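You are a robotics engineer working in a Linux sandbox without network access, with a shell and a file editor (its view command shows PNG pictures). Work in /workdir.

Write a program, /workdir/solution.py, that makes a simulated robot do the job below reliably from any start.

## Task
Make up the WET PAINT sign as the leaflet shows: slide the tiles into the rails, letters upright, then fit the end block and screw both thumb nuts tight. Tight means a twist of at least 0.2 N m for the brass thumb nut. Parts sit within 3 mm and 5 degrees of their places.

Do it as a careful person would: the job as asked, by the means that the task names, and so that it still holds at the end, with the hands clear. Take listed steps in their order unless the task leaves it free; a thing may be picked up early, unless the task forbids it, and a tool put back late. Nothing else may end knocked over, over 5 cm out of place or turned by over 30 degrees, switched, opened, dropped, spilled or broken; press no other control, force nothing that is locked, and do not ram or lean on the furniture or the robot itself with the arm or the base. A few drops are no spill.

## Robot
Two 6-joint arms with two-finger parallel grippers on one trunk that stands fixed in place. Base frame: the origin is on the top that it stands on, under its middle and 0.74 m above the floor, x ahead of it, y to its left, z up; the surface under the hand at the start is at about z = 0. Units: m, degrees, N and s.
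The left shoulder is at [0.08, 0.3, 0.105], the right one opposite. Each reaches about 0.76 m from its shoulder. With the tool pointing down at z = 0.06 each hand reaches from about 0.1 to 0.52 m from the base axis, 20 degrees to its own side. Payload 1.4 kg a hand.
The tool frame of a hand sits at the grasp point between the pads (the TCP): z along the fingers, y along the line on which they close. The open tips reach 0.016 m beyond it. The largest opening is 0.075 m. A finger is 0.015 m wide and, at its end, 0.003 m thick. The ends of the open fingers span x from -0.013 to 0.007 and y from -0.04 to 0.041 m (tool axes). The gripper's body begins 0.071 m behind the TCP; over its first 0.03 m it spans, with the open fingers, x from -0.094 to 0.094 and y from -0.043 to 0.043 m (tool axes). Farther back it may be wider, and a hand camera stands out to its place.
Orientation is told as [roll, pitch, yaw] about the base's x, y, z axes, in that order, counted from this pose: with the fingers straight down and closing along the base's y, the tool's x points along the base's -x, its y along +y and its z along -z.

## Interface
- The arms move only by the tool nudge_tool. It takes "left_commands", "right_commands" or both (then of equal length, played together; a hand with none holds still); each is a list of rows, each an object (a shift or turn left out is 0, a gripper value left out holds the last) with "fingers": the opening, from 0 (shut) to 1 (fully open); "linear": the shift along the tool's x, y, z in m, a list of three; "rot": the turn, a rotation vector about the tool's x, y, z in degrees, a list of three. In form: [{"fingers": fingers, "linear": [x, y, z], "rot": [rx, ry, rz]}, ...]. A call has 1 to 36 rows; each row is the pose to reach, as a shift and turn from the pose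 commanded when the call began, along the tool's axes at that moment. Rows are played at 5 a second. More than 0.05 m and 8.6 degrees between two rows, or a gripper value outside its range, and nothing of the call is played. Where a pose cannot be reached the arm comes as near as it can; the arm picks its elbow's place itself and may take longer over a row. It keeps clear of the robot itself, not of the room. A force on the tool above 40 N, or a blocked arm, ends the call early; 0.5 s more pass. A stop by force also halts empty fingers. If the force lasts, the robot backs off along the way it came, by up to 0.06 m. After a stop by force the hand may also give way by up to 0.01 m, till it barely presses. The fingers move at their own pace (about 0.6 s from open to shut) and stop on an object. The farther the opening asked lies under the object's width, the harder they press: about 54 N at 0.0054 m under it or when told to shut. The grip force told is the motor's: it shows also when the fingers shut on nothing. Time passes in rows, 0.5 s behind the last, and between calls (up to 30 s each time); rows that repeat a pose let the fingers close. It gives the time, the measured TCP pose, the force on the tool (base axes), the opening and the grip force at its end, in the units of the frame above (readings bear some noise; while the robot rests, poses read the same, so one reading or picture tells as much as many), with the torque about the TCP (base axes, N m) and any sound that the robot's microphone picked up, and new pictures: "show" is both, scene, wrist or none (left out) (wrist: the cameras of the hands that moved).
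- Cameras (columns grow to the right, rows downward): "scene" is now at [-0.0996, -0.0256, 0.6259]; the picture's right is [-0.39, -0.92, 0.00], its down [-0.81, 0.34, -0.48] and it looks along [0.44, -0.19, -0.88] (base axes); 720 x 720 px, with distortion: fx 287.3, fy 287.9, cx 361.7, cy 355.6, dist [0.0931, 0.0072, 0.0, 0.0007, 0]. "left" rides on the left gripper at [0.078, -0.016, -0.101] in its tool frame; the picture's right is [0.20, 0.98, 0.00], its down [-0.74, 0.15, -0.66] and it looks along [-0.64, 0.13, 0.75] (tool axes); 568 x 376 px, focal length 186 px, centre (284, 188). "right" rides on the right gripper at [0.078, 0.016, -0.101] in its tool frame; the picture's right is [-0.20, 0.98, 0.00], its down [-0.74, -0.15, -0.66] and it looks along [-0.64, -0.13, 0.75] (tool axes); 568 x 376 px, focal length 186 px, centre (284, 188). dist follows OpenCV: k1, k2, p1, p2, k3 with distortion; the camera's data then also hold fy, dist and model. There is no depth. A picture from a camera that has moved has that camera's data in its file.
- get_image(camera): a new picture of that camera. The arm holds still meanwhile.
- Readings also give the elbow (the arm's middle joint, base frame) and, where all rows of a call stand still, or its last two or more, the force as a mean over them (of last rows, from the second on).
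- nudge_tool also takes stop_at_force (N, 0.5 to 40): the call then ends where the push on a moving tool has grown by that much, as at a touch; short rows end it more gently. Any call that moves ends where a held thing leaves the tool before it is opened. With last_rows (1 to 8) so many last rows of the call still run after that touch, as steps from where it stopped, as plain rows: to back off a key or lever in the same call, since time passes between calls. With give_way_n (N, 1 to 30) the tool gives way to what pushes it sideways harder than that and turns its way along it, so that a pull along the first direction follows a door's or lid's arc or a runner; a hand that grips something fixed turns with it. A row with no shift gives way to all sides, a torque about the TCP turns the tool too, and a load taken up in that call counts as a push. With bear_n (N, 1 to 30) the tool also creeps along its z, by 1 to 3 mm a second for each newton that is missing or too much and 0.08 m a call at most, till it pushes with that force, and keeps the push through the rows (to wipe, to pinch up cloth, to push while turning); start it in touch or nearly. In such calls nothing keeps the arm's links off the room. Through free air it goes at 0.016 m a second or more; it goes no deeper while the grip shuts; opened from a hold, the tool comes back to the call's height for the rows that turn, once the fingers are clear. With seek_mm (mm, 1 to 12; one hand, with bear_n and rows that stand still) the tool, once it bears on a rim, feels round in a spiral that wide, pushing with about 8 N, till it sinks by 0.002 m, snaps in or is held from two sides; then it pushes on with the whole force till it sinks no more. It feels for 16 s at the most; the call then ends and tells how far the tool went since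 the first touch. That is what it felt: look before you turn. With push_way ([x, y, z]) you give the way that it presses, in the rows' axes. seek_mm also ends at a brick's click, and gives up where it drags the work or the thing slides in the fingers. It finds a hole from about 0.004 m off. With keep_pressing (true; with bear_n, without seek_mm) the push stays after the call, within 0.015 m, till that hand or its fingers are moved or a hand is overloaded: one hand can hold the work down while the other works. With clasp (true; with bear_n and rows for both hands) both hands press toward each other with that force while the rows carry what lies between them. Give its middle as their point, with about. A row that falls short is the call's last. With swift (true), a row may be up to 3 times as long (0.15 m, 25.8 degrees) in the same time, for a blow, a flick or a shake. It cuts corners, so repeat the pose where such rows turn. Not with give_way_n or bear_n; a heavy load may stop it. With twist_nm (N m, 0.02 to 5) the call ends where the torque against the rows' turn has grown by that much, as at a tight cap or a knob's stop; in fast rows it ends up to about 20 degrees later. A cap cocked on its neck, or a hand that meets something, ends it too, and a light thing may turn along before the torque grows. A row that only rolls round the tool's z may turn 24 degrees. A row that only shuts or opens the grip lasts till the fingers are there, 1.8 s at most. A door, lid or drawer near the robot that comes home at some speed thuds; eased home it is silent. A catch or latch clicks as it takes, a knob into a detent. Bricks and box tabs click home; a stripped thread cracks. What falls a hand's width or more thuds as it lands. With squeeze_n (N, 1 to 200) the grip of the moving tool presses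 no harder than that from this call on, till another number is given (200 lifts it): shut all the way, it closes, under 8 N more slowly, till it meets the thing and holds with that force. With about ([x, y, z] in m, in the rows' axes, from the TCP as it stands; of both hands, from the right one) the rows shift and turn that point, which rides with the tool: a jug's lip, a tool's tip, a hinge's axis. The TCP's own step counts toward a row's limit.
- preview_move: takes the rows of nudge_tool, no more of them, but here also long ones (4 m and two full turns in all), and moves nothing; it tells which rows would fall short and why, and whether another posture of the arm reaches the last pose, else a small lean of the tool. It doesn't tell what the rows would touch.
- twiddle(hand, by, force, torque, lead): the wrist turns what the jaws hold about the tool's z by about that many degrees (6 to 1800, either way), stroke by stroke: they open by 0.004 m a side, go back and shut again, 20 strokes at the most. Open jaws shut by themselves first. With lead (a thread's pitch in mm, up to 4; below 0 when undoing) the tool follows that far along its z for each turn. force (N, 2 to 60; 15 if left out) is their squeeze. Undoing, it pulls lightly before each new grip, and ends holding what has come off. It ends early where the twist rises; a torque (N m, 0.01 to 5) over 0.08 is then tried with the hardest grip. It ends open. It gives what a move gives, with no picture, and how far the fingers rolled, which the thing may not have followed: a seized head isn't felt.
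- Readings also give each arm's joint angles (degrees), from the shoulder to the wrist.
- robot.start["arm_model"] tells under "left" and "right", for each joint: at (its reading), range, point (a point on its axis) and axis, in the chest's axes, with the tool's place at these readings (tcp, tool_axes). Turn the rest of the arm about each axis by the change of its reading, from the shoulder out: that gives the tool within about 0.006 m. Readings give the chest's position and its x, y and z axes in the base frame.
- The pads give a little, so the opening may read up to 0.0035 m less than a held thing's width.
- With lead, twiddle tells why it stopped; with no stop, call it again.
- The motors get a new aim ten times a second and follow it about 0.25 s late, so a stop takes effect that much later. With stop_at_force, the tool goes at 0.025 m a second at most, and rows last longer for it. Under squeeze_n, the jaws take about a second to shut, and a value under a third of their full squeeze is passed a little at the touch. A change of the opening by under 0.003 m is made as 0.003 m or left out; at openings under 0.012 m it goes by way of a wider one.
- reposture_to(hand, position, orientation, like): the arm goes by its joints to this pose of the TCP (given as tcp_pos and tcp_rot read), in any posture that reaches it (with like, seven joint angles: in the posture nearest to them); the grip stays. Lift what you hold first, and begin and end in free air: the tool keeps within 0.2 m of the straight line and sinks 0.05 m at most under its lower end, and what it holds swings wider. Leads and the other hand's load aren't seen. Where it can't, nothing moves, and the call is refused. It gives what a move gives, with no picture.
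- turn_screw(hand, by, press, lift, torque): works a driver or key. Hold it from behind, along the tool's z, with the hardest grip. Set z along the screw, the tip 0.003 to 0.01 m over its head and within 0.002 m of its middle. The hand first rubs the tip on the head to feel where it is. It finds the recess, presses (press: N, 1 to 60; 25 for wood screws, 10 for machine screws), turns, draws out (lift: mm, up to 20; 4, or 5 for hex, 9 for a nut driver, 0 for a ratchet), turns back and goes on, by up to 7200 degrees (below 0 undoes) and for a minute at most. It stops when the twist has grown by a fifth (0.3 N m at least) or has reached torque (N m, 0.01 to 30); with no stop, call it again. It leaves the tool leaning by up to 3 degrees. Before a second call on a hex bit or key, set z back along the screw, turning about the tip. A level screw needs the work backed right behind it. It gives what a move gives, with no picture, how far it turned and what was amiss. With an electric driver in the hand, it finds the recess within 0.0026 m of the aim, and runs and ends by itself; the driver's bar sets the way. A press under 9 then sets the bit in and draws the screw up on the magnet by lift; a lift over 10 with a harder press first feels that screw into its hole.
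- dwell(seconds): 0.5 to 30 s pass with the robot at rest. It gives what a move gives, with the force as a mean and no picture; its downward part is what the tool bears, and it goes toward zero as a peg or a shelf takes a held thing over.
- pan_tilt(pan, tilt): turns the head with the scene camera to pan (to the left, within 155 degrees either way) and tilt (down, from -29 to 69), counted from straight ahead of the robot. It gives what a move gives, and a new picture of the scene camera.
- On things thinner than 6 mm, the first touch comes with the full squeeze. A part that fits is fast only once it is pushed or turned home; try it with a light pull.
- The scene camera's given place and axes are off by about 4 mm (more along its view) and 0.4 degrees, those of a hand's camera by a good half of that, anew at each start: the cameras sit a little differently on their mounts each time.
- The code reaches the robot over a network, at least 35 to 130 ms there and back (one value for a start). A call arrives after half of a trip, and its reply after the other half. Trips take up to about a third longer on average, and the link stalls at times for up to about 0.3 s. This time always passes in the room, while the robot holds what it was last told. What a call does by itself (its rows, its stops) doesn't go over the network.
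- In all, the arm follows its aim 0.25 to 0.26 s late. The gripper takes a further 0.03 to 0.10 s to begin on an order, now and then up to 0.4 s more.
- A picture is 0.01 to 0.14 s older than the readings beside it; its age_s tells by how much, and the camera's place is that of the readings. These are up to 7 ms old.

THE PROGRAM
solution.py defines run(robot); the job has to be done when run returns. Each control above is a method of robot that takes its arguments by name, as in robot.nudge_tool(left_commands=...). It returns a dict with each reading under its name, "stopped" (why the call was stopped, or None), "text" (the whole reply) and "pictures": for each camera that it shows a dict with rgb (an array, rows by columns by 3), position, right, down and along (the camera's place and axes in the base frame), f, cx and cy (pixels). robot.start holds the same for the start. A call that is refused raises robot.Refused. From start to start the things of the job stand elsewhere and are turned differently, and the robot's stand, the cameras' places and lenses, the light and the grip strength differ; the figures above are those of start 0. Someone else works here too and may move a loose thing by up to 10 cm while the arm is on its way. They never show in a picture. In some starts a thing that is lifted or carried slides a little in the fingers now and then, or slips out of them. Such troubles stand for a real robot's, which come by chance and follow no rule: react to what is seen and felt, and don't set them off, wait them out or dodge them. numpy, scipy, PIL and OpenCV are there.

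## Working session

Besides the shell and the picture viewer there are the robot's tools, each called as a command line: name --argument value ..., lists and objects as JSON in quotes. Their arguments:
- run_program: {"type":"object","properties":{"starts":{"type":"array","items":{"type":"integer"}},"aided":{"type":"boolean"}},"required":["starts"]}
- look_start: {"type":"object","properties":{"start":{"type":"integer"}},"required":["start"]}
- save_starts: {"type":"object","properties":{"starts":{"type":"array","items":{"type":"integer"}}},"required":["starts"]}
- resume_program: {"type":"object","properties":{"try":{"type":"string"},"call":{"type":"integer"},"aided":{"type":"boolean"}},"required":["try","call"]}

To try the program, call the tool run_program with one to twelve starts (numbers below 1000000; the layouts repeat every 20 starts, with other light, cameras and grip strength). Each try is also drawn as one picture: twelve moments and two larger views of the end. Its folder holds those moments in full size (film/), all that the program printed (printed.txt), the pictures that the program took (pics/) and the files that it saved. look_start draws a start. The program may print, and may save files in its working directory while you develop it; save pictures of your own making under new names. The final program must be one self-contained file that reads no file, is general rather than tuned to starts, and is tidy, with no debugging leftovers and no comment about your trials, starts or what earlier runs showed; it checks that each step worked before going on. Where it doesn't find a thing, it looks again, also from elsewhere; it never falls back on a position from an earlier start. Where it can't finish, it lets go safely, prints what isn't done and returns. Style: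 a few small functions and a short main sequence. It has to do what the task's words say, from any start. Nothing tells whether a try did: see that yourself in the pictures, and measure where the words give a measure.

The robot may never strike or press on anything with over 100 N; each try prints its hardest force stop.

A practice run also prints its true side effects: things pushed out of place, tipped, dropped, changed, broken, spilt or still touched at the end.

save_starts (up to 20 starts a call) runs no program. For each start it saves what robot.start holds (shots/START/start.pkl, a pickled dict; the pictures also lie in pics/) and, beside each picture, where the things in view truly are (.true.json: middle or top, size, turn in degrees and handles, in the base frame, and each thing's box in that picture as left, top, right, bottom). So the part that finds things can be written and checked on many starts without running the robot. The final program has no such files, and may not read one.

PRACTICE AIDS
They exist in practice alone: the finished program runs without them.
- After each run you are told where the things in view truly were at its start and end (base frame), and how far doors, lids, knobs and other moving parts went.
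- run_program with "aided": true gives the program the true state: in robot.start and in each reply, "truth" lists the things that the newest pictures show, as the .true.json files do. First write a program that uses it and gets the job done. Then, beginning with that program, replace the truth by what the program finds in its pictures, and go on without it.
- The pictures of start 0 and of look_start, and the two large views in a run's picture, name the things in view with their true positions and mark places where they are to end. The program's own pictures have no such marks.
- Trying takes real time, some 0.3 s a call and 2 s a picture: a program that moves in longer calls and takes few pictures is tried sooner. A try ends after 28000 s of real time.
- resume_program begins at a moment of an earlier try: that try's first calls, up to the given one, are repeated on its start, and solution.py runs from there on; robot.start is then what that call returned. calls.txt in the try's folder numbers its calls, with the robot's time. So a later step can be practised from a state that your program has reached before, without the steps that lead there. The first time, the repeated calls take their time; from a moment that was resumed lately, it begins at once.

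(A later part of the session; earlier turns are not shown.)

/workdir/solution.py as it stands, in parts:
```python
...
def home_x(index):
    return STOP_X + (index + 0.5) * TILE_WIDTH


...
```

```bash
cd /workdir && cat src/g_steps.py
```

```text
# ---------------------------------------------------------------- seeing and handling

MEETING, NUT_OPENING = (0.3, 0, 0.22), 42 * MM
# For a fallen nut: the lean of the hand about its x, the height of the finger tips (mm), the turns that look alike.
TIPS = {"upturned nut": (40, 5.5, range(0, 360, 30)), "standing nut": (30, 9, [0])}


class Hands:
    """Looks for parts, picks them up and passes them on."""

    def __init__(self, robot):
        self.robot, self.bench = robot, Bench()
        self.arms = [Arm(robot, "left"), Arm(robot, "right")]
        self.belief, self.setbacks = Belief(self.arms), 0
        self.mishaps = Trouble, robot.Refused, ValueError

    def survey(self):
        for arm in self.arms:
            arm.park()
        reply = self.robot.pan_tilt(pan=(0, -20, 20)[self.setbacks % 3], tilt=62)
        self.bench.survey(View(reply["pictures"]["scene"]))
        self.belief.drop_things()
        for arm in self.arms:
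            arm.obstacles = self.bench.leaflets

    def calibrate(self):
        """Finds everything, and learns the errors of both arms afresh from a few views of the board."""
        self.belief = Belief(self.arms)
        self.survey()
        for arm in self.arms:
            x, y = self.bench.board.pose[:2, 3] - arm.base
            swing = min(arm.inward * np.degrees(np.arctan2(y, x)), 45) - 3 * self.setbacks
            for less, radius, height, roll in ((0, 0.25, 0.11, 0), (5, 0.36, 0.09, -45), (40, 0.28, 0.1, 70)):
                posts = [arm.around(swing - less, radius - back, height, arm.inward * roll) for back in (0, 0.06)]
                arm.travel(min(posts, key=lambda T: cramping(T, arm.obstacles)), opening=FULL_OPENING)
                self.look(arm, None if less else self.bench.board)
            arm.park()

    def other(self, arm):
        return self.arms[1 - self.arms.index(arm)]

    def loose(self, kind):
        return [part for part in self.bench.loose if part.kind == kind]

    def find(self, kind):
        """The loose part of this kind that is nearest to the board's open end; searches the table if none is known."""
        sweeps = list(itertools.product(self.arms[::-1], ((0, -90), (-40, 90), (-40, -90), (30, 90), (0, 0))))
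        while not self.loose(kind):
            if not sweeps:
                raise Trouble(f"no {kind} part is to be found")
            arm, (swing, roll) = sweeps.pop(0)
            if kind in GLYPHS and self.loose("back"):
                self.turn_over(*self.loose("back"))
                self.survey()
            else:
                self.other(arm).park()
                arm.travel(arm.around(swing - 9 * self.setbacks, SWING_RADIUS, 0.15, roll), opening=FULL_OPENING)
                self.bench.add_seen(self.look(arm))
        return min(self.loose(kind), key=lambda part: norm(part.pose[:3, 3] - self.bench.seat(STUD_X, 0, 0)[:3, 3]))

    def look(self, arm, wanted=None):
        """Measures the hand, what it holds and the things round it against each other; wanted has to show."""
        view = arm.view()
        near = [thing for thing in self.bench.things if thing is wanted or thing is not arm.held
                and apart(thing, view) < 0.25 + thing.shape.size.max() / 2]
        for part in (arm.held, wanted):
            if part and "nut" in part.kind:
                view.heed_glare(part)
        if arm.held:
            self.check_grip(arm, view, near)
        if not any(self.belief.measure(arm, view, near, wanted, effort) for effort in range(3)) and wanted:
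            if wanted in self.bench.loose:
                self.bench.loose.remove(wanted)
            raise Trouble(f"the {wanted.kind} is not where it was")
        return view

    def check_grip(self, arm, view, scenery):
        """Measures how the held part sits in the fingers; a nut's small outline tells little of its depth."""
        part = arm.held
        share = 0.125 if "nut" in part.kind else 1
        for doubt, reaches in ((2, (5, 3, 2, 2)), (6, (14, 10, 7, 5, 3, 2, 2))):
            arm.carry()
            fit(view, [part], scenery + [part], independent(EXACT, doubt * spread(1, share, share, 1)), reaches)
            if view.support([part], scenery + [part]) > LEAST_SUPPORT[part.kind]:
                arm.grip = inv(part.pose) @ arm.pose
                corners = np.array(list(itertools.product((-0.53, 0.53), (-0.52, 0.52), (0, 1)))) * part.shape.size
                view.solids.append((hull_planes(apply(inv(view.pose) @ part.pose, corners)), HAND, HAND))
                return
        arm.carry()
        raise Trouble(f"the {part.kind} sits badly in the hand")

    def pick(self, arm, part, grip, opening):
        planned = part.pose
        arm.travel(arm.leaned(raised(part.pose @ grip, 35 * MM)), opening=opening)
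        self.look(arm, part)
        if (abs(twist_between(planned, part.pose)) > spread(20, 20, 20, 20)).any():
            raise Trouble(f"the {part.kind} has been moved")
        arm.line(raised(part.pose @ grip, 15 * MM))
        self.look(arm, part)
        arm.arrive(raised(part.pose @ grip, 12 * MM), spread(1.2, 2, 1, 1))
        arm.arrive(part.pose @ grip, spread(1.2, 1, 1, 1), 4, 6 * MM)
        arm.fingers(0)
        if abs(part.shape.size[:2] - arm.opening).min() > 4 * MM:
            raise Trouble(f"the fingers missed the {part.kind}")
        arm.held, arm.grip, arm.came_from = part, inv(part.pose) @ arm.pose, part.pose
        arm.rise(15 * MM)

    def set_down(self, arm, spot):
        part = arm.held
        arm.travel(arm.leaned(raised(spot @ arm.grip, 20 * MM)))
        self.look(arm)
        arm.line(raised(spot @ arm.grip, -2 * MM), 4 * MM)
        if part.pose[2, 3] > spot[2, 3] + 6 * MM:
            raise Trouble(f"something is in the way of the {part.kind}")
        part.pose, part.doubt = frame((*part.pose[:2, 3], spot[2, 3]), yaw_of(part.pose)), level(6, 3)
        self.let_go(arm)

    def let_go(self, arm):
        arm.held = None
        arm.fingers(arm.opening + 8 * MM)
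        arm.rise(25 * MM)

    def fetch(self, part, places):
        """Gets a part into a hand that can take it to one of the places, given in the board's frame.

        Returns the arm, the grip that was planned and the place.
        """
        if self.setbacks and part.kind in STOCK:
            self.inspect(part, places)
        for _ in range(3):
            goals = self.bench.board.pose @ places
            arm, grip, opening, goal = plan_move(self.arms, self.bench.things, part, goals, self.setbacks)
            self.pick(arm, part, grip, opening)
            if np.ndim(goal) == 0:
                return arm, grip, places[goal]
            self.set_down(arm, goal)
        raise Trouble(f"the {part.kind} cannot be brought to the board")

    def turn_over(self, back):
        """Passes a tile that lies face down to the other hand in the air, and lays it down face up."""
        meetings = [[frame(MEETING, roll=roll) @ frame(yaw=turn)] for roll in (-90, 90) for turn in (-90, 90)]
        giver, _, place = self.fetch(back, inv(self.bench.board.pose) @ meetings)
        giver.travel(self.bench.board.pose @ place[0] @ giver.grip)
        taker, tile = self.other(giver), Thing("blank", back.pose @ frame((0, 0, back.shape.size[2]), pitch=180))
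        grips, leans = grips_of((0, 180), 0)
        grip = grips[np.argmin(taker.strain(tile.pose @ grips) + leans)]
        spots = free_spots(back, self.bench.things)[:, 1]
        spot = spots[np.argmin(taker.strain(spots @ grip) + norm(spots[:, :3, 3] - MEETING, axis=1))]
        taker.travel(tile.pose @ frame((0, 0, 50 * MM)) @ grip, opening=FULL_OPENING)
        taker.line(tile.pose @ grip)
        taker.settle(tile.pose @ grip, spread(1.5, 1.5, 2, 2))
        taker.held, taker.grip, taker.came_from = tile, grip, spot
        taker.fingers(0)
        giver.held = None
        giver.fingers(FULL_OPENING)
        giver.line(back.pose @ frame((0, 0, 50 * MM)) @ giver.grip)
        giver.park()
        self.set_down(taker, spot)

    def inspect(self, part, places):
        """Looks closely at how a part lies. A fallen nut is tipped onto its next side, and has to be found anew."""
        arm, grip, _, _ = plan_move(self.arms, self.bench.things, part, self.bench.board.pose @ places, self.setbacks)
        arm.travel(arm.leaned(raised(part.pose @ grip, 45 * MM)), opening=FULL_OPENING)
        view = self.look(arm)
        if part.kind == "nut":
            view.heed_glare(part)
        found = how_it_lies(view, part, self.bench.things)
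        if found.kind != part.kind:
            self.bench.loose[self.bench.loose.index(part)] = found
            self.tip_over(found)
            raise Trouble("the nut had fallen over")
        part.pose, part.doubt = found.pose, spread(2, 2, 2, 2)

    def tip_over(self, nut):
        """Takes a nut with the hand leaning one way, and sets it down with the hand leaning the other way."""
        lean, above, turns = TIPS[nut.kind]
        others, choices = [t for t in self.bench.things if t is not nut], [*itertools.product((0, 15, 30), (90, 270))]
        grips = np.array([frame((0, 0, above * MM), roll=less - lean) @ frame(yaw=turn) for less, turn in choices])
        grips = grips @ frame((2 * MM, 0, FINGER_TIP)) @ DOWN
        sites = np.array([[raised(nut.pose, 15 * MM), nut.pose] @ frame(yaw=turn) for turn in turns])
        costs = strains(self.arms, sites, grips) + cramping(sites[:, 1:] @ grips, others)
        costs += chance(costs.shape, self.setbacks) + [less + 3 * (turn == 90) for less, turn in choices]
        arm, site, grip = easiest(self.arms, costs, sites, grips, NUT_OPENING)
        nut.pose, tipped = sites[site, 1], frame(roll=2 * lean - choices[grip][0])
        self.pick(arm, nut, grips[grip], NUT_OPENING)
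        spots = free_spots(nut, others)[:, 1] @ raised(tipped, -apply(tipped, nut.shape.points)[:, 2].min())
        costs = arm.strain(spots @ arm.grip) + cramping(spots @ arm.grip, others)
        self.set_down(arm, spots[np.argmin(costs + norm(spots[:, :3, 3] - MEETING, axis=1))])

    def free_hands(self):
        """Puts back what a hand holds and lifts the hands clear."""
        for arm in self.arms:
            if arm.came_from is None:
                arm.held = None
            if arm.held:
                with contextlib.suppress(*self.mishaps):
                    arm.rise(15 * MM)
                    self.set_down(arm, arm.came_from)
            if arm.held:
                with contextlib.suppress(*self.mishaps):
                    arm.line(raised(arm.pose, arm.came_from[2, 3] - arm.held.pose[2, 3]), 4 * MM)
            if not arm.parked:
                with contextlib.suppress(*self.mishaps):
                    self.let_go(arm)

    def recover(self):
        """Frees the hands and finds everything anew; after several setbacks it also measures the arms again."""
        self.free_hands()
        if self.setbacks == 4:
            self.calibrate()
        else:
            self.survey()

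    def persist(self, name, step, *args):
        """Does a step, and after a mishap tries again."""
        for self.setbacks in range(7):
            try:
                if self.setbacks:
                    self.recover()
                return step(*args)
            except self.mishaps as mishap:
                print(f"{name}: {mishap}")
        raise Trouble(name)


# ---------------------------------------------------------------- the steps of the leaflet

APRON_X, ENTERED_X, FINGER_GAP = 137, 77, 7
PITCH, NUT_CAUGHT, NUT_DOWN = 1.0, STUD_TOP - 6, DECK + BLOCK_HEIGHT
STARTING_TURN = np.arange(0, 71, 10)
SWIVEL = 2 * np.sin(np.linspace(0, 2 * np.pi, 36))
TIGHT, AMPLY_TIGHT = 0.24, 0.33
FEELERS = np.array([(0, 0, 0), (1.7, 0, 0), (-1.7, 0, 0), (0, 1.4, 0), (0, -1.4, 0)]) * MM


def on_board(*places):
    """Poses in the board's frame, from x, y, z (mm) and turn."""
    return np.array([frame(np.array(place[:3]) * MM, *place[3:]) for place in places])


def round_stud(y, height, turns):
    return on_board(*[(STUD_X, y, height, turn) for turn in turns])


def home_x(index):
    return STOP_X + (index + 0.5) * TILE_WIDTH


class SignMaker(Hands):
    def fitted_at(self, y):
        """The movable parts in the rail or on the stud at y."""
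        return [part for part in self.bench.fitted if abs(self.bench.place_of(part)[1] - y) < 10]

    def shove_row(self, tiles, y, x):
        """Notes that the last of the tiles in a rail has pushed the others on, and how roughly that is known."""
        for tile in tiles[::-1]:
            x = min(x, self.bench.place_of(tile)[0])
            tile.pose, tile.doubt = self.bench.seat(x, y, DECK), level(4, 2)
            x -= TILE_WIDTH

    def fit_tile(self, letter, y, index):
        """Slides a tile into its rail, far enough to leave room for the next."""
        tile, row = self.find(letter), self.fitted_at(y)
        end = max(ENTERED_X, home_x(index) + FINGER_GAP)
        x, side, _, turn = self.bench.place_of(tile)
        if abs(side - y) < 5 and abs(wrap(turn, SYMMETRY.get(letter, 360))) < 10 and 0 < x < APRON_X - 5:
            arm = self.push(row + [tile], y, end)
        else:
            way = on_board((APRON_X, y, DECK + 15), (APRON_X, y, DECK), (end, y, DECK))
            arm, grip, _ = self.fetch(tile, way[None])
            self.slide(arm, grip, y, end)
            self.shove_row(row, y, end + 3 - TILE_WIDTH - FINGER_GAP)
            self.shove_row([tile], y, end + 3)
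        self.look(arm, tile)
        x, side, _, turn = self.bench.place_of(tile)
        if x > end + 9 or abs(side - y) > 2.5 or abs(turn) > 5:
            raise Trouble("the tile is not in its rail")
        self.bench.mount(tile)

    def slide(self, arm, grip, y, end):
        """Lays the held tile before the rail and slides it in between the loosened fingers."""
        seat = self.bench.seat
        arm.travel(arm.leaned(seat(APRON_X, y, DECK + 30) @ arm.grip))
        self.look(arm, self.bench.board)
        arm.line(seat(APRON_X, y, DECK + 5) @ arm.grip)
        self.look(arm, self.bench.board)
        short = arm.settle(seat(APRON_X, y, DECK + 0.5) @ arm.grip, spread(0.9, 1, 1, 1))
        if (abs(short) > spread(2.5, 2.5, 4, 4)).any():
            raise Trouble("the tile does not come to lie before its rail")
        arm.held = None
        arm.fingers((TILE_WIDTH + 3.5) * MM)
        arm.line(seat(end, y, DECK + 0.5) @ grip, 6 * MM)
        arm.settle(seat(end, y, DECK + 0.5) @ grip, spread(4, 4, 4, 4), 2)
        arm.rise(25 * MM)

    def push(self, tiles, y, x):
        """Pushes the last of the tiles along its rail to x with shut fingers; returns the arm."""
        start, end = self.bench.place_of(tiles[-1])[0] + TILE_WIDTH / 2 + 14, x + TILE_WIDTH / 2 + 2
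        way = on_board((start, y, DECK + 20), (start, y, DECK), (end, y, DECK))
        grips, leans = grips_of((90, 270), 5)
        sites = (self.bench.board.pose @ way)[None]
        costs = strains(self.arms, sites, grips) + leans + [[[arm.parked]] for arm in self.arms]
        arm, _, choice = easiest(self.arms, costs, sites, grips, 0)
        grip = grips[choice]
        arm.travel(self.bench.board.pose @ way[0] @ grip, opening=0)
        self.look(arm, self.bench.board)
        arm.arrive(self.bench.board.pose @ way[1] @ grip, spread(1.5, 1, 1.5, 1.5), 4)
        arm.line(self.bench.board.pose @ way[2] @ grip, 4 * MM)
        arm.settle(self.bench.board.pose @ way[2] @ grip, spread(1.2, 2, 3, 3), 2)
        arm.line(self.bench.seat(end + 10, y, DECK + 25) @ grip)
        self.shove_row(tiles, y, x)
        return arm

    def pack_row(self, y):
        """Pushes a full row up to the fixed block."""
        row, more = self.fitted_at(y), 1.5
        for _ in range(3):
            arm = self.push(row, y, home_x(len(row) - 1) - more)
            for index, tile in enumerate(row):
                tile.pose = self.bench.seat(home_x(index), y, DECK)
            self.look(arm, row[-1])
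            short = self.bench.place_of(row[-1])[0] - home_x(len(row) - 1)
            if short < 1.3:
                break
            more += min(short, 2.5)
        else:
            raise Trouble("the row does not go home")
        for index, tile in enumerate(row):
            tile.pose = self.bench.seat(home_x(index), y, DECK)
        self.bench.fix(row)

    def onto_stud(self, arm, place, aside, within):
        """Centres the held part over the stud tips and lowers it 5 mm onto them.

        place is in the board's frame; aside shifts it along the tool's axes, to feel for the hole.
        """
        def goal(height):
            return raised(self.bench.board.pose @ place, height * MM) @ arm.grip @ frame(aside)

        arm.travel(arm.leaned(goal(12)))
        arm.resync()
        self.look(arm, self.bench.board)
        arm.line(goal(3))
        for _ in range(2):
            self.look(arm, self.bench.board)
            arm.settle(goal(1.5), within, 12)
        arm.settle(goal(-5), within, 5)

    def fit_block(self):
        """Lowers the end block over both studs and lets it slide down them."""
        block, heights = self.find("block"), (STUD_TOP, STUD_TOP + 5, DECK + 3)
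        places = np.array([on_board(*[(STUD_X, 0, z, turn) for z in heights]) for turn in (0, 180)])
        arm, _, (tips, above, low) = self.fetch(block, places)
        for aside in FEELERS:
            self.onto_stud(arm, tips, 0.6 * aside, spread(0.35, 1, 0.7, 0.2))
            if self.onto_both_studs(arm):
                arm.line(self.bench.board.pose @ low @ arm.grip, 3 * MM)
                if arm.settle(self.bench.board.pose @ low @ arm.grip, spread(3, 2.5, 4, 4), 3)[2] > -5.5 * MM:
                    break
                self.look(arm)
            arm.line(self.bench.board.pose @ above @ arm.grip, 3 * MM)
        else:
            raise Trouble("the block does not go onto the studs")
        self.let_go(arm)
        block.pose, block.doubt = self.bench.board.pose @ raised(low, -3 * MM), spread(0.5, 2, 1, 0.3)
        self.check_block(arm, block)

    def studs_in(self, arm):
        """Where across the board a stud is in the held block; an end that rests on a stud tips it in the fingers."""
        self.look(arm)
        holes = apply(inv(self.bench.board.pose) @ arm.held.pose, np.outer((-1, 1), (0, STUD_Y * MM, 0))) / MM
        return holes[holes[:, 2] < STUD_TOP - 2.5, 1]

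    def onto_both_studs(self, arm):
        """Tells whether both studs are in the block. With one in, it first swings the block to and fro about that."""
        entered = self.studs_in(arm)
        if len(entered) == 1:
            pivot = self.bench.seat(STUD_X, entered[0], DECK)
            arm.play([pivot @ frame(yaw=turn) @ inv(pivot) @ arm.aim for turn in SWIVEL])
            entered = self.studs_in(arm)
        return len(entered) == 2

    def check_block(self, arm, block):
        """Measures how the block has come to lie; the gap between it and the rails shows as a dark line."""
        bench = self.bench
        bench.board.shape = joined(bench.board, [Thing("shadow", bench.seat(RAIL_END - 0.5, 0, DECK))])
        self.look(arm)
        x, y, z, turn = bench.place_of(block)
        if z > DECK + 3:
            raise Trouble("the block is not down")
        block.pose = bench.seat(x, y, DECK) @ frame(yaw=turn)
        bench.fix([block])

    def fit_nut(self, y):
        """Screws a nut onto a stud till it is tight, and checks that it is down on the block."""
        nut = self.fitted_at(y)[0] if self.fitted_at(y) else self.start_nut(y)
        arm = self.tighten(nut, y)
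        nut.pose, nut.doubt = self.bench.seat(STUD_X, y, NUT_DOWN), spread(0.5, 2, 0.05, 0.05)
        self.look(arm, nut)
        if self.bench.place_of(nut)[2] > NUT_DOWN + 2.5:
            raise Trouble("the nut is tight but not down")
        self.bench.fix([nut])

    def start_nut(self, y):
        """Sets a nut on its stud and turns it till the thread catches."""
        nut = self.find("nut")
        places = np.array([[*round_stud(y, STUD_TOP + 3, [turn]), *round_stud(y, STUD_TOP - 8, turn - STARTING_TURN)]
                           for turn in range(0, 360, 30)])
        arm, _, place = self.fetch(nut, places)
        turns, origin = yaw_of(place[0]) - STARTING_TURN, arm.came_from
        for aside in FEELERS:
            self.onto_stud(arm, round_stud(y, STUD_TOP, turns)[0], aside, spread(0.4, 1, 1, 2))
            arm.came_from = None
            arm.follow(self.bench.board.pose @ round_stud(y, STUD_TOP - 8, turns[1:]) @ arm.grip)
            self.look(arm)
            if self.bench.place_of(nut)[2] < STUD_TOP - 3:
                self.bench.mount(nut)
                self.let_go(arm)
                return nut
            arm.follow(self.bench.board.pose @ round_stud(y, STUD_TOP - 2, turns[-2::-1]) @ arm.grip)
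            arm.came_from = origin
        raise Trouble("the nut does not catch")

    def plan_strokes(self, y):
        """The arm, the grip and the turns of the longest easy stroke round a stud."""
        arcs = [start - np.linspace(0, span, 13) for span in (198, 160, 120, 80, 50) for start in range(0, 360, 15)]
        ways = [[*round_stud(y, STUD_TOP + 10, arc[:1]), *round_stud(y, NUT_CAUGHT - 3, arc)] for arc in arcs]
        sites = self.bench.board.pose @ np.array(ways)
        grips, leans = grips_of([0], 5.5)
        costs = strains(self.arms, sites, grips) + leans + [[(200 - np.ptp(arc)) / 12] for arc in arcs]
        costs += chance(costs.shape, self.setbacks) + [[[arm.parked]] for arm in self.arms]
        arm, site, grip = easiest(self.arms, costs, sites, grips, NUT_OPENING, margin=(12 - self.setbacks) * MM)
        return arm, grips[grip], arcs[site]

    def tighten(self, nut, y):
        """Turns a nut stroke by stroke, till the wrist has twice felt that it is tight; returns the arm."""
        board, (arm, grip, arc) = self.bench.board, self.plan_strokes(y)
        height, frictions, wrung = np.clip(self.bench.place_of(nut)[2], NUT_DOWN, NUT_CAUGHT), [0.12], []
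        arm.travel(board.pose @ round_stud(y, height + 18, arc)[0] @ grip, opening=NUT_OPENING)
        for _ in range(int(3600 / np.ptp(arc))):
            nut.pose, nut.doubt = self.bench.seat(STUD_X, y, height), spread(0.5, 1, 0.05, 0.05)
            self.look(arm, board)
            if self.turn_nut(arm, nut, board.pose @ round_stud(y, height, arc) @ grip):
                wrung.append(self.wring(arm, np.median(frictions)))
            else:
                frictions.append(arm.twist)
            if sum(twist > np.median(frictions) + TIGHT for twist in wrung) >= 2:
                self.let_go(arm)
                return arm
            turned = wrap(arc[0] - yaw_of(inv(board.pose) @ arm.pose @ inv(grip)) - 100) + 100
            height = max(height - PITCH * turned / 360, NUT_DOWN)
            arm.fingers(NUT_OPENING)
            passed = arc[arc[0] - arc <= max(turned, 0) + 10]
            arm.follow(board.pose @ round_stud(y, height, passed[::-1]) @ grip, turn=6)
        raise Trouble("the nut does not get tight")

    def turn_nut(self, arm, nut, way):
        """Grips the nut and turns it along the way; tells whether it resisted before the end."""
        arm.arrive(way[0], spread(1.2, 1.2, 1.5, 3), 4)
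        arm.fingers(0)
        if abs(arm.opening - nut.shape.size[0]) > 4 * MM:
            self.bench.fitted.remove(nut)
            raise Trouble("the nut is not on its stud")
        return arm.follow(way[1:], turn=6, twist_nm=0.22)

    def wring(self, arm, friction):
        """Turns on in small steps and returns the highest twist.

        It ends at an ample twist, at a slip once the nut is tight, or before the pads roll off the nut.
        """
        most, start = 0, arm.pose
        for _ in range(14):
            if arm.barred:
                raise Trouble("the robot itself is in the way of the turn")
            if arm.inward * arm.joints[5] > arm.limits[5, 1] - np.radians(9):
                break
            arm.play([nudged(arm.aim, np.radians([0, 0, 0, 0, 0, -3]))] * 4)
            most = max(most, arm.twist)
            enough = TIGHT if arm.twist < most - 0.12 else AMPLY_TIGHT
            if most > friction + enough or norm(arm.pose[:2, 3] - start[:2, 3]) > 3.3 * MM:
                break
        return most


def run(robot):
    maker = SignMaker(robot)
    try:
        maker.persist("finding the parts", maker.calibrate)
        for word, y in ROWS:
            for index, letter in enumerate(word):
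                maker.persist(f"tile {index + 1} of {word}", maker.fit_tile, letter, y, index)
            maker.persist(f"pushing {word} home", maker.pack_row, y)
        maker.persist("the end block", maker.fit_block)
        for y in (STUD_Y, -STUD_Y):
            maker.persist("a thumb nut", maker.fit_nut, y)
        print("The sign is made up.")
    except Trouble as step:
        print(f"Not done: {step} and what follows it.")
    maker.free_hands()
    for arm in maker.arms:
        with contextlib.suppress(*maker.mishaps):
            arm.park()
```

```bash
cd /workdir && cat > dev/t_end.py <<'EOF'
import numpy as np, itertools, sys
sys.path.insert(0,'.')
import solution as S
# start: board x y yaw | letters in the order * W E T * P A I N T (x y yaw) | block | nuts
D={
800:".305 -.223 41|.214 -.254 41 .247 -.225 41 .28 -.196 41 .313 -.168 41 .347 -.139 41 .261 -.309 41 .294 -.28 41 .327 -.251 41 .36 -.222 41 .394 -.194 41|.408 -.135 -139|.456 -.191 .36 -.078",
801:".307 -.21 116|.315 -.305 116 .295 -.266 116 .275 -.227 116 .256 -.187 116 .236 -.148 116 .379 -.273 116 .359 -.234 116 .34 -.195 116 .32 -.155 116 .301 -.116 116|.246 -.088 -63|.181 -.12 .313 -.054",
802:".362 -.143 -104|.376 -.237 -104 .408 -.109 -104 .397 -.151 -104 .306 -.219 -104 .419 -.066 -104 .348 -.048 -104 .338 -.091 -104 .327 -.134 -104 .317 -.176 -104 .387 -.194 -104|.329 -.276 -104|.401 -.294 .258 -.258",
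803:".3 .075 -149|.244 -.001 -149 .357 .067 -149 .319 .045 -149 .206 .061 -149 .394 .09 -149 .357 .152 -149 .319 .129 -149 .282 .106 -149 .244 .083 -149 .281 .022 -149|.183 .004 31|.221 -.059 .144 .067",
804:".392 -.102 88|.352 -.19 88 .354 -.146 88 .356 -.102 88 .358 -.058 88 .359 -.014 88 .424 -.192 88 .426 -.148 88 .428 -.104 88 .43 -.06 88 .431 -.016 88|.397 .035 -92|.324 .037 .471 .031",
805:".324 -.153 -93|.356 -.242 -93 .362 -.11 -93 .36 -.154 -93 .284 -.239 -93 .364 -.066 -93 .292 -.063 -93 .29 -.107 -93 .288 -.151 -93 .286 -.195 -93 .358 -.198 -93|.317 -.29 -93|.243 -.286 .391 -.293",
806:".333 -.096 -81|.383 -.177 -81 .362 -.046 -81 .369 -.09 -81 .312 -.188 -81 .355 -.003 -81 .284 -.014 -81 .291 -.058 -81 .298 -.101 -81 .305 -.145 -81 .376 -.133 -81|.355 -.232 -81|.428 -.219 .282 -.243",
807:".253 -.005 -162|.349 -.012 -162 .307 -.026 -162 .265 -.039 -162 .223 -.053 -162 .181 -.067 -162 .326 .056 -162 .284 .043 -162 .242 .029 -162 .201 .015 -162 .159 .002 -162|.123 -.048 18|.1 .022 .146 -.118",
808:".261 -.098 175|.346 -.143 174 .303 -.138 174 .259 -.134 174 .215 -.13 174 .171 -.126 174 .353 -.071 175 .309 -.067 175 .266 -.063 175 .222 -.059 175 .178 -.055 175|.125 -.086 -5|.118 -.159 .132 -.012",
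809:".28 .121 -5|.195 .164 -5 .238 .16 -5 .282 .157 -5 .364 .078 -5 .37 .15 -5 .189 .093 -5 .233 .089 -5 .276 .086 -5 .32 .081 -5 .326 .153 -5|.416 .11 -5|.422 .184 .41 .036",
810:".261 .029 -20|.355 .032 -20 .231 .078 -20 .273 .063 -20 .331 -.035 -19 .19 .094 -20 .165 .026 -19 .207 .011 -19 .248 -.005 -19 .289 -.02 -19 .314 .048 -20|.389 -.018 -20|.415 .051 .364 -.088",
811:".306 -.133 -105|.319 -.227 -105 .352 -.099 -105 .341 -.142 -105 .249 -.209 -105 .363 -.057 -105 .293 -.038 -105 .282 -.081 -105 .271 -.124 -105 .26 -.166 -105 .33 -.184 -105|.272 -.266 -105|.343 -.284 .2 -.247",
812:".357 -.236 -115|.354 -.33 -115 .408 -.21 -115 .39 -.25 -115 .288 -.3 -115 .426 -.17 -114 .361 -.14 -115 .343 -.18 -115 .325 -.22 -115 .306 -.26 -115 .372 -.29 -115|.299 -.36 -114|.367 -.391 .233 -.329",
813:".354 -.093 -87|.394 -.179 -87 .388 -.047 -87 .39 -.091 -87 .323 -.182 -87 .386 -.003 -87 .313 -.007 -87 .316 -.05 -87 .318 -.094 -87 .32 -.138 -87 .392 -.135 -87|.361 -.23 -87|.435 -.226 .287 -.233",
814:".35 -.187 -91|.384 -.275 -92 .387 -.143 -92 .386 -.187 -92 .312 -.273 -92 .388 -.099 -92 .316 -.097 -92 .315 -.141 -92 .314 -.185 -92 .313 -.229 -92 .385 -.231 -92|.346 -.324 -91|.273 -.322 .421 -.325",
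815:".361 -.089 -93|.392 -.178 -93 .4 -.046 -93 .397 -.09 -93 .321 -.174 -93 .403 -.002 -93 .33 .002 -93 .328 -.042 -93 .326 -.086 -93 .323 -.13 -93 .395 -.134 -93|.354 -.225 -93|.428 -.229 .28 -.221",
816:".256 .107 6|.164 .134 6 .208 .138 6 .251 .143 6 .295 .147 6 .339 .151 6 .171 .062 6 .215 .066 6 .258 .071 6 .302 .075 6 .346 .079 5|.392 .12 6|.399 .046 .384 .194",
817:".274 -.05 178|.186 -.083 178 .318 -.088 178 .274 -.086 178 .189 -.011 178 .362 -.089 178 .365 -.017 178 .321 -.016 178 .277 -.014 178 .233 -.013 178 .23 -.085 178|.138 -.045 -2|.141 .029 .135 -.119",
818:".303 -.088 -178|.393 -.12 -178 .349 -.122 -178 .305 -.123 -178 .261 -.125 -178 .217 -.126 -178 .39 -.049 -178 .346 -.051 -178 .302 -.052 -178 .258 -.053 -178 .214 -.055 -178|.167 -.091 2|.169 -.166 .164 -.018",
819:".263 -.022 -26|.358 -.028 -25 .239 .03 -25 .279 .011 -25 .326 -.093 -26 .2 .049 -25 .168 -.015 -26 .208 -.034 -26 .247 -.054 -26 .286 -.073 -26 .318 -.009 -25|.386 -.082 -26|.418 -.015 .353 -.148",
}
names="*WET*PAINT"
slots=[(l,S.home_x(i),y) for w,y in S.ROWS for i,l in enumerate(w)]
for k,s in D.items():
    b,t,bl,n=[np.array(p.split(),float) for p in s.split('|')]
    t=t.reshape(-1,3); n=n.reshape(-1,2); best=None
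    for d in np.linspace(-.5,.5,21):
        a=np.radians(b[2]+d); R=np.array([[np.cos(a),np.sin(a)],[-np.sin(a),np.cos(a)]])
        f=lambda p:R@(p[:2]-b[:2])*1000
        e=[min(np.hypot(*(f(p)-(x,y))) for l,x,y in slots if l==c) for c,p in zip(names,t)]
        e+=[np.hypot(*(f(bl)-(S.STUD_X,0)))]+[np.hypot(f(p)[0]-S.STUD_X,abs(f(p)[1])-S.STUD_Y) for p in n]
        if best is None or np.sum(np.square(e))<np.sum(np.square(best)): best=e
    ang=max(abs((t[:,2]-b[2]+180)%360-180).max(),abs((bl[2]-b[2]+90)%180-90))
    print(k,'worst tile %.1f block %.1f nuts %.1f mm, turn %.0f deg'%(max(best[:10]),best[10],max(best[11:]),ang))
EOF
python3 dev/t_end.py; grep -h "" runs/078_start81*/printed.txt | sort | uniq -c
```

```text
800 worst tile 1.1 block 1.1 nuts 1.2 mm, turn 0 deg
801 worst tile 1.4 block 0.5 nuts 1.1 mm, turn 1 deg
802 worst tile 1.4 block 0.5 nuts 0.8 mm, turn 0 deg
803 worst tile 1.4 block 0.4 nuts 1.1 mm, turn 0 deg
804 worst tile 1.1 block 0.6 nuts 0.8 mm, turn 0 deg
805 worst tile 1.2 block 0.8 nuts 0.5 mm, turn 0 deg
806 worst tile 1.4 block 1.3 nuts 0.5 mm, turn 0 deg
807 worst tile 1.5 block 0.5 nuts 0.8 mm, turn 0 deg
808 worst tile 1.1 block 0.6 nuts 0.4 mm, turn 1 deg
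809 worst tile 1.4 block 0.1 nuts 0.2 mm, turn 0 deg
810 worst tile 1.1 block 0.3 nuts 0.6 mm, turn 1 deg
811 worst tile 1.7 block 0.9 nuts 0.6 mm, turn 0 deg
812 worst tile 1.2 block 1.1 nuts 0.4 mm, turn 1 deg
813 worst tile 1.7 block 0.7 nuts 0.4 mm, turn 0 deg
814 worst tile 0.7 block 1.0 nuts 0.4 mm, turn 1 deg
815 worst tile 1.2 block 0.5 nuts 0.5 mm, turn 0 deg
816 worst tile 1.0 block 0.2 nuts 0.7 mm, turn 1 deg
817 worst tile 0.8 block 0.4 nuts 0.7 mm, turn 0 deg
818 worst tile 1.4 block 1.4 nuts 0.4 mm, turn 0 deg
819 worst tile 1.8 block 0.4 nuts 0.5 mm, turn 1 deg
     10 The sign is made up.
      3 a thumb nut: a part slipped out of the right hand
      1 a thumb nut: the nut had fallen over
      2 a thumb nut: the nut is not where it was
      1 tile 1 of *WET*: a part slipped out of the right hand
      1 tile 1 of *WET*: the * is not where it was
      1 tile 3 of PAINT: a part slipped out of the left hand
```

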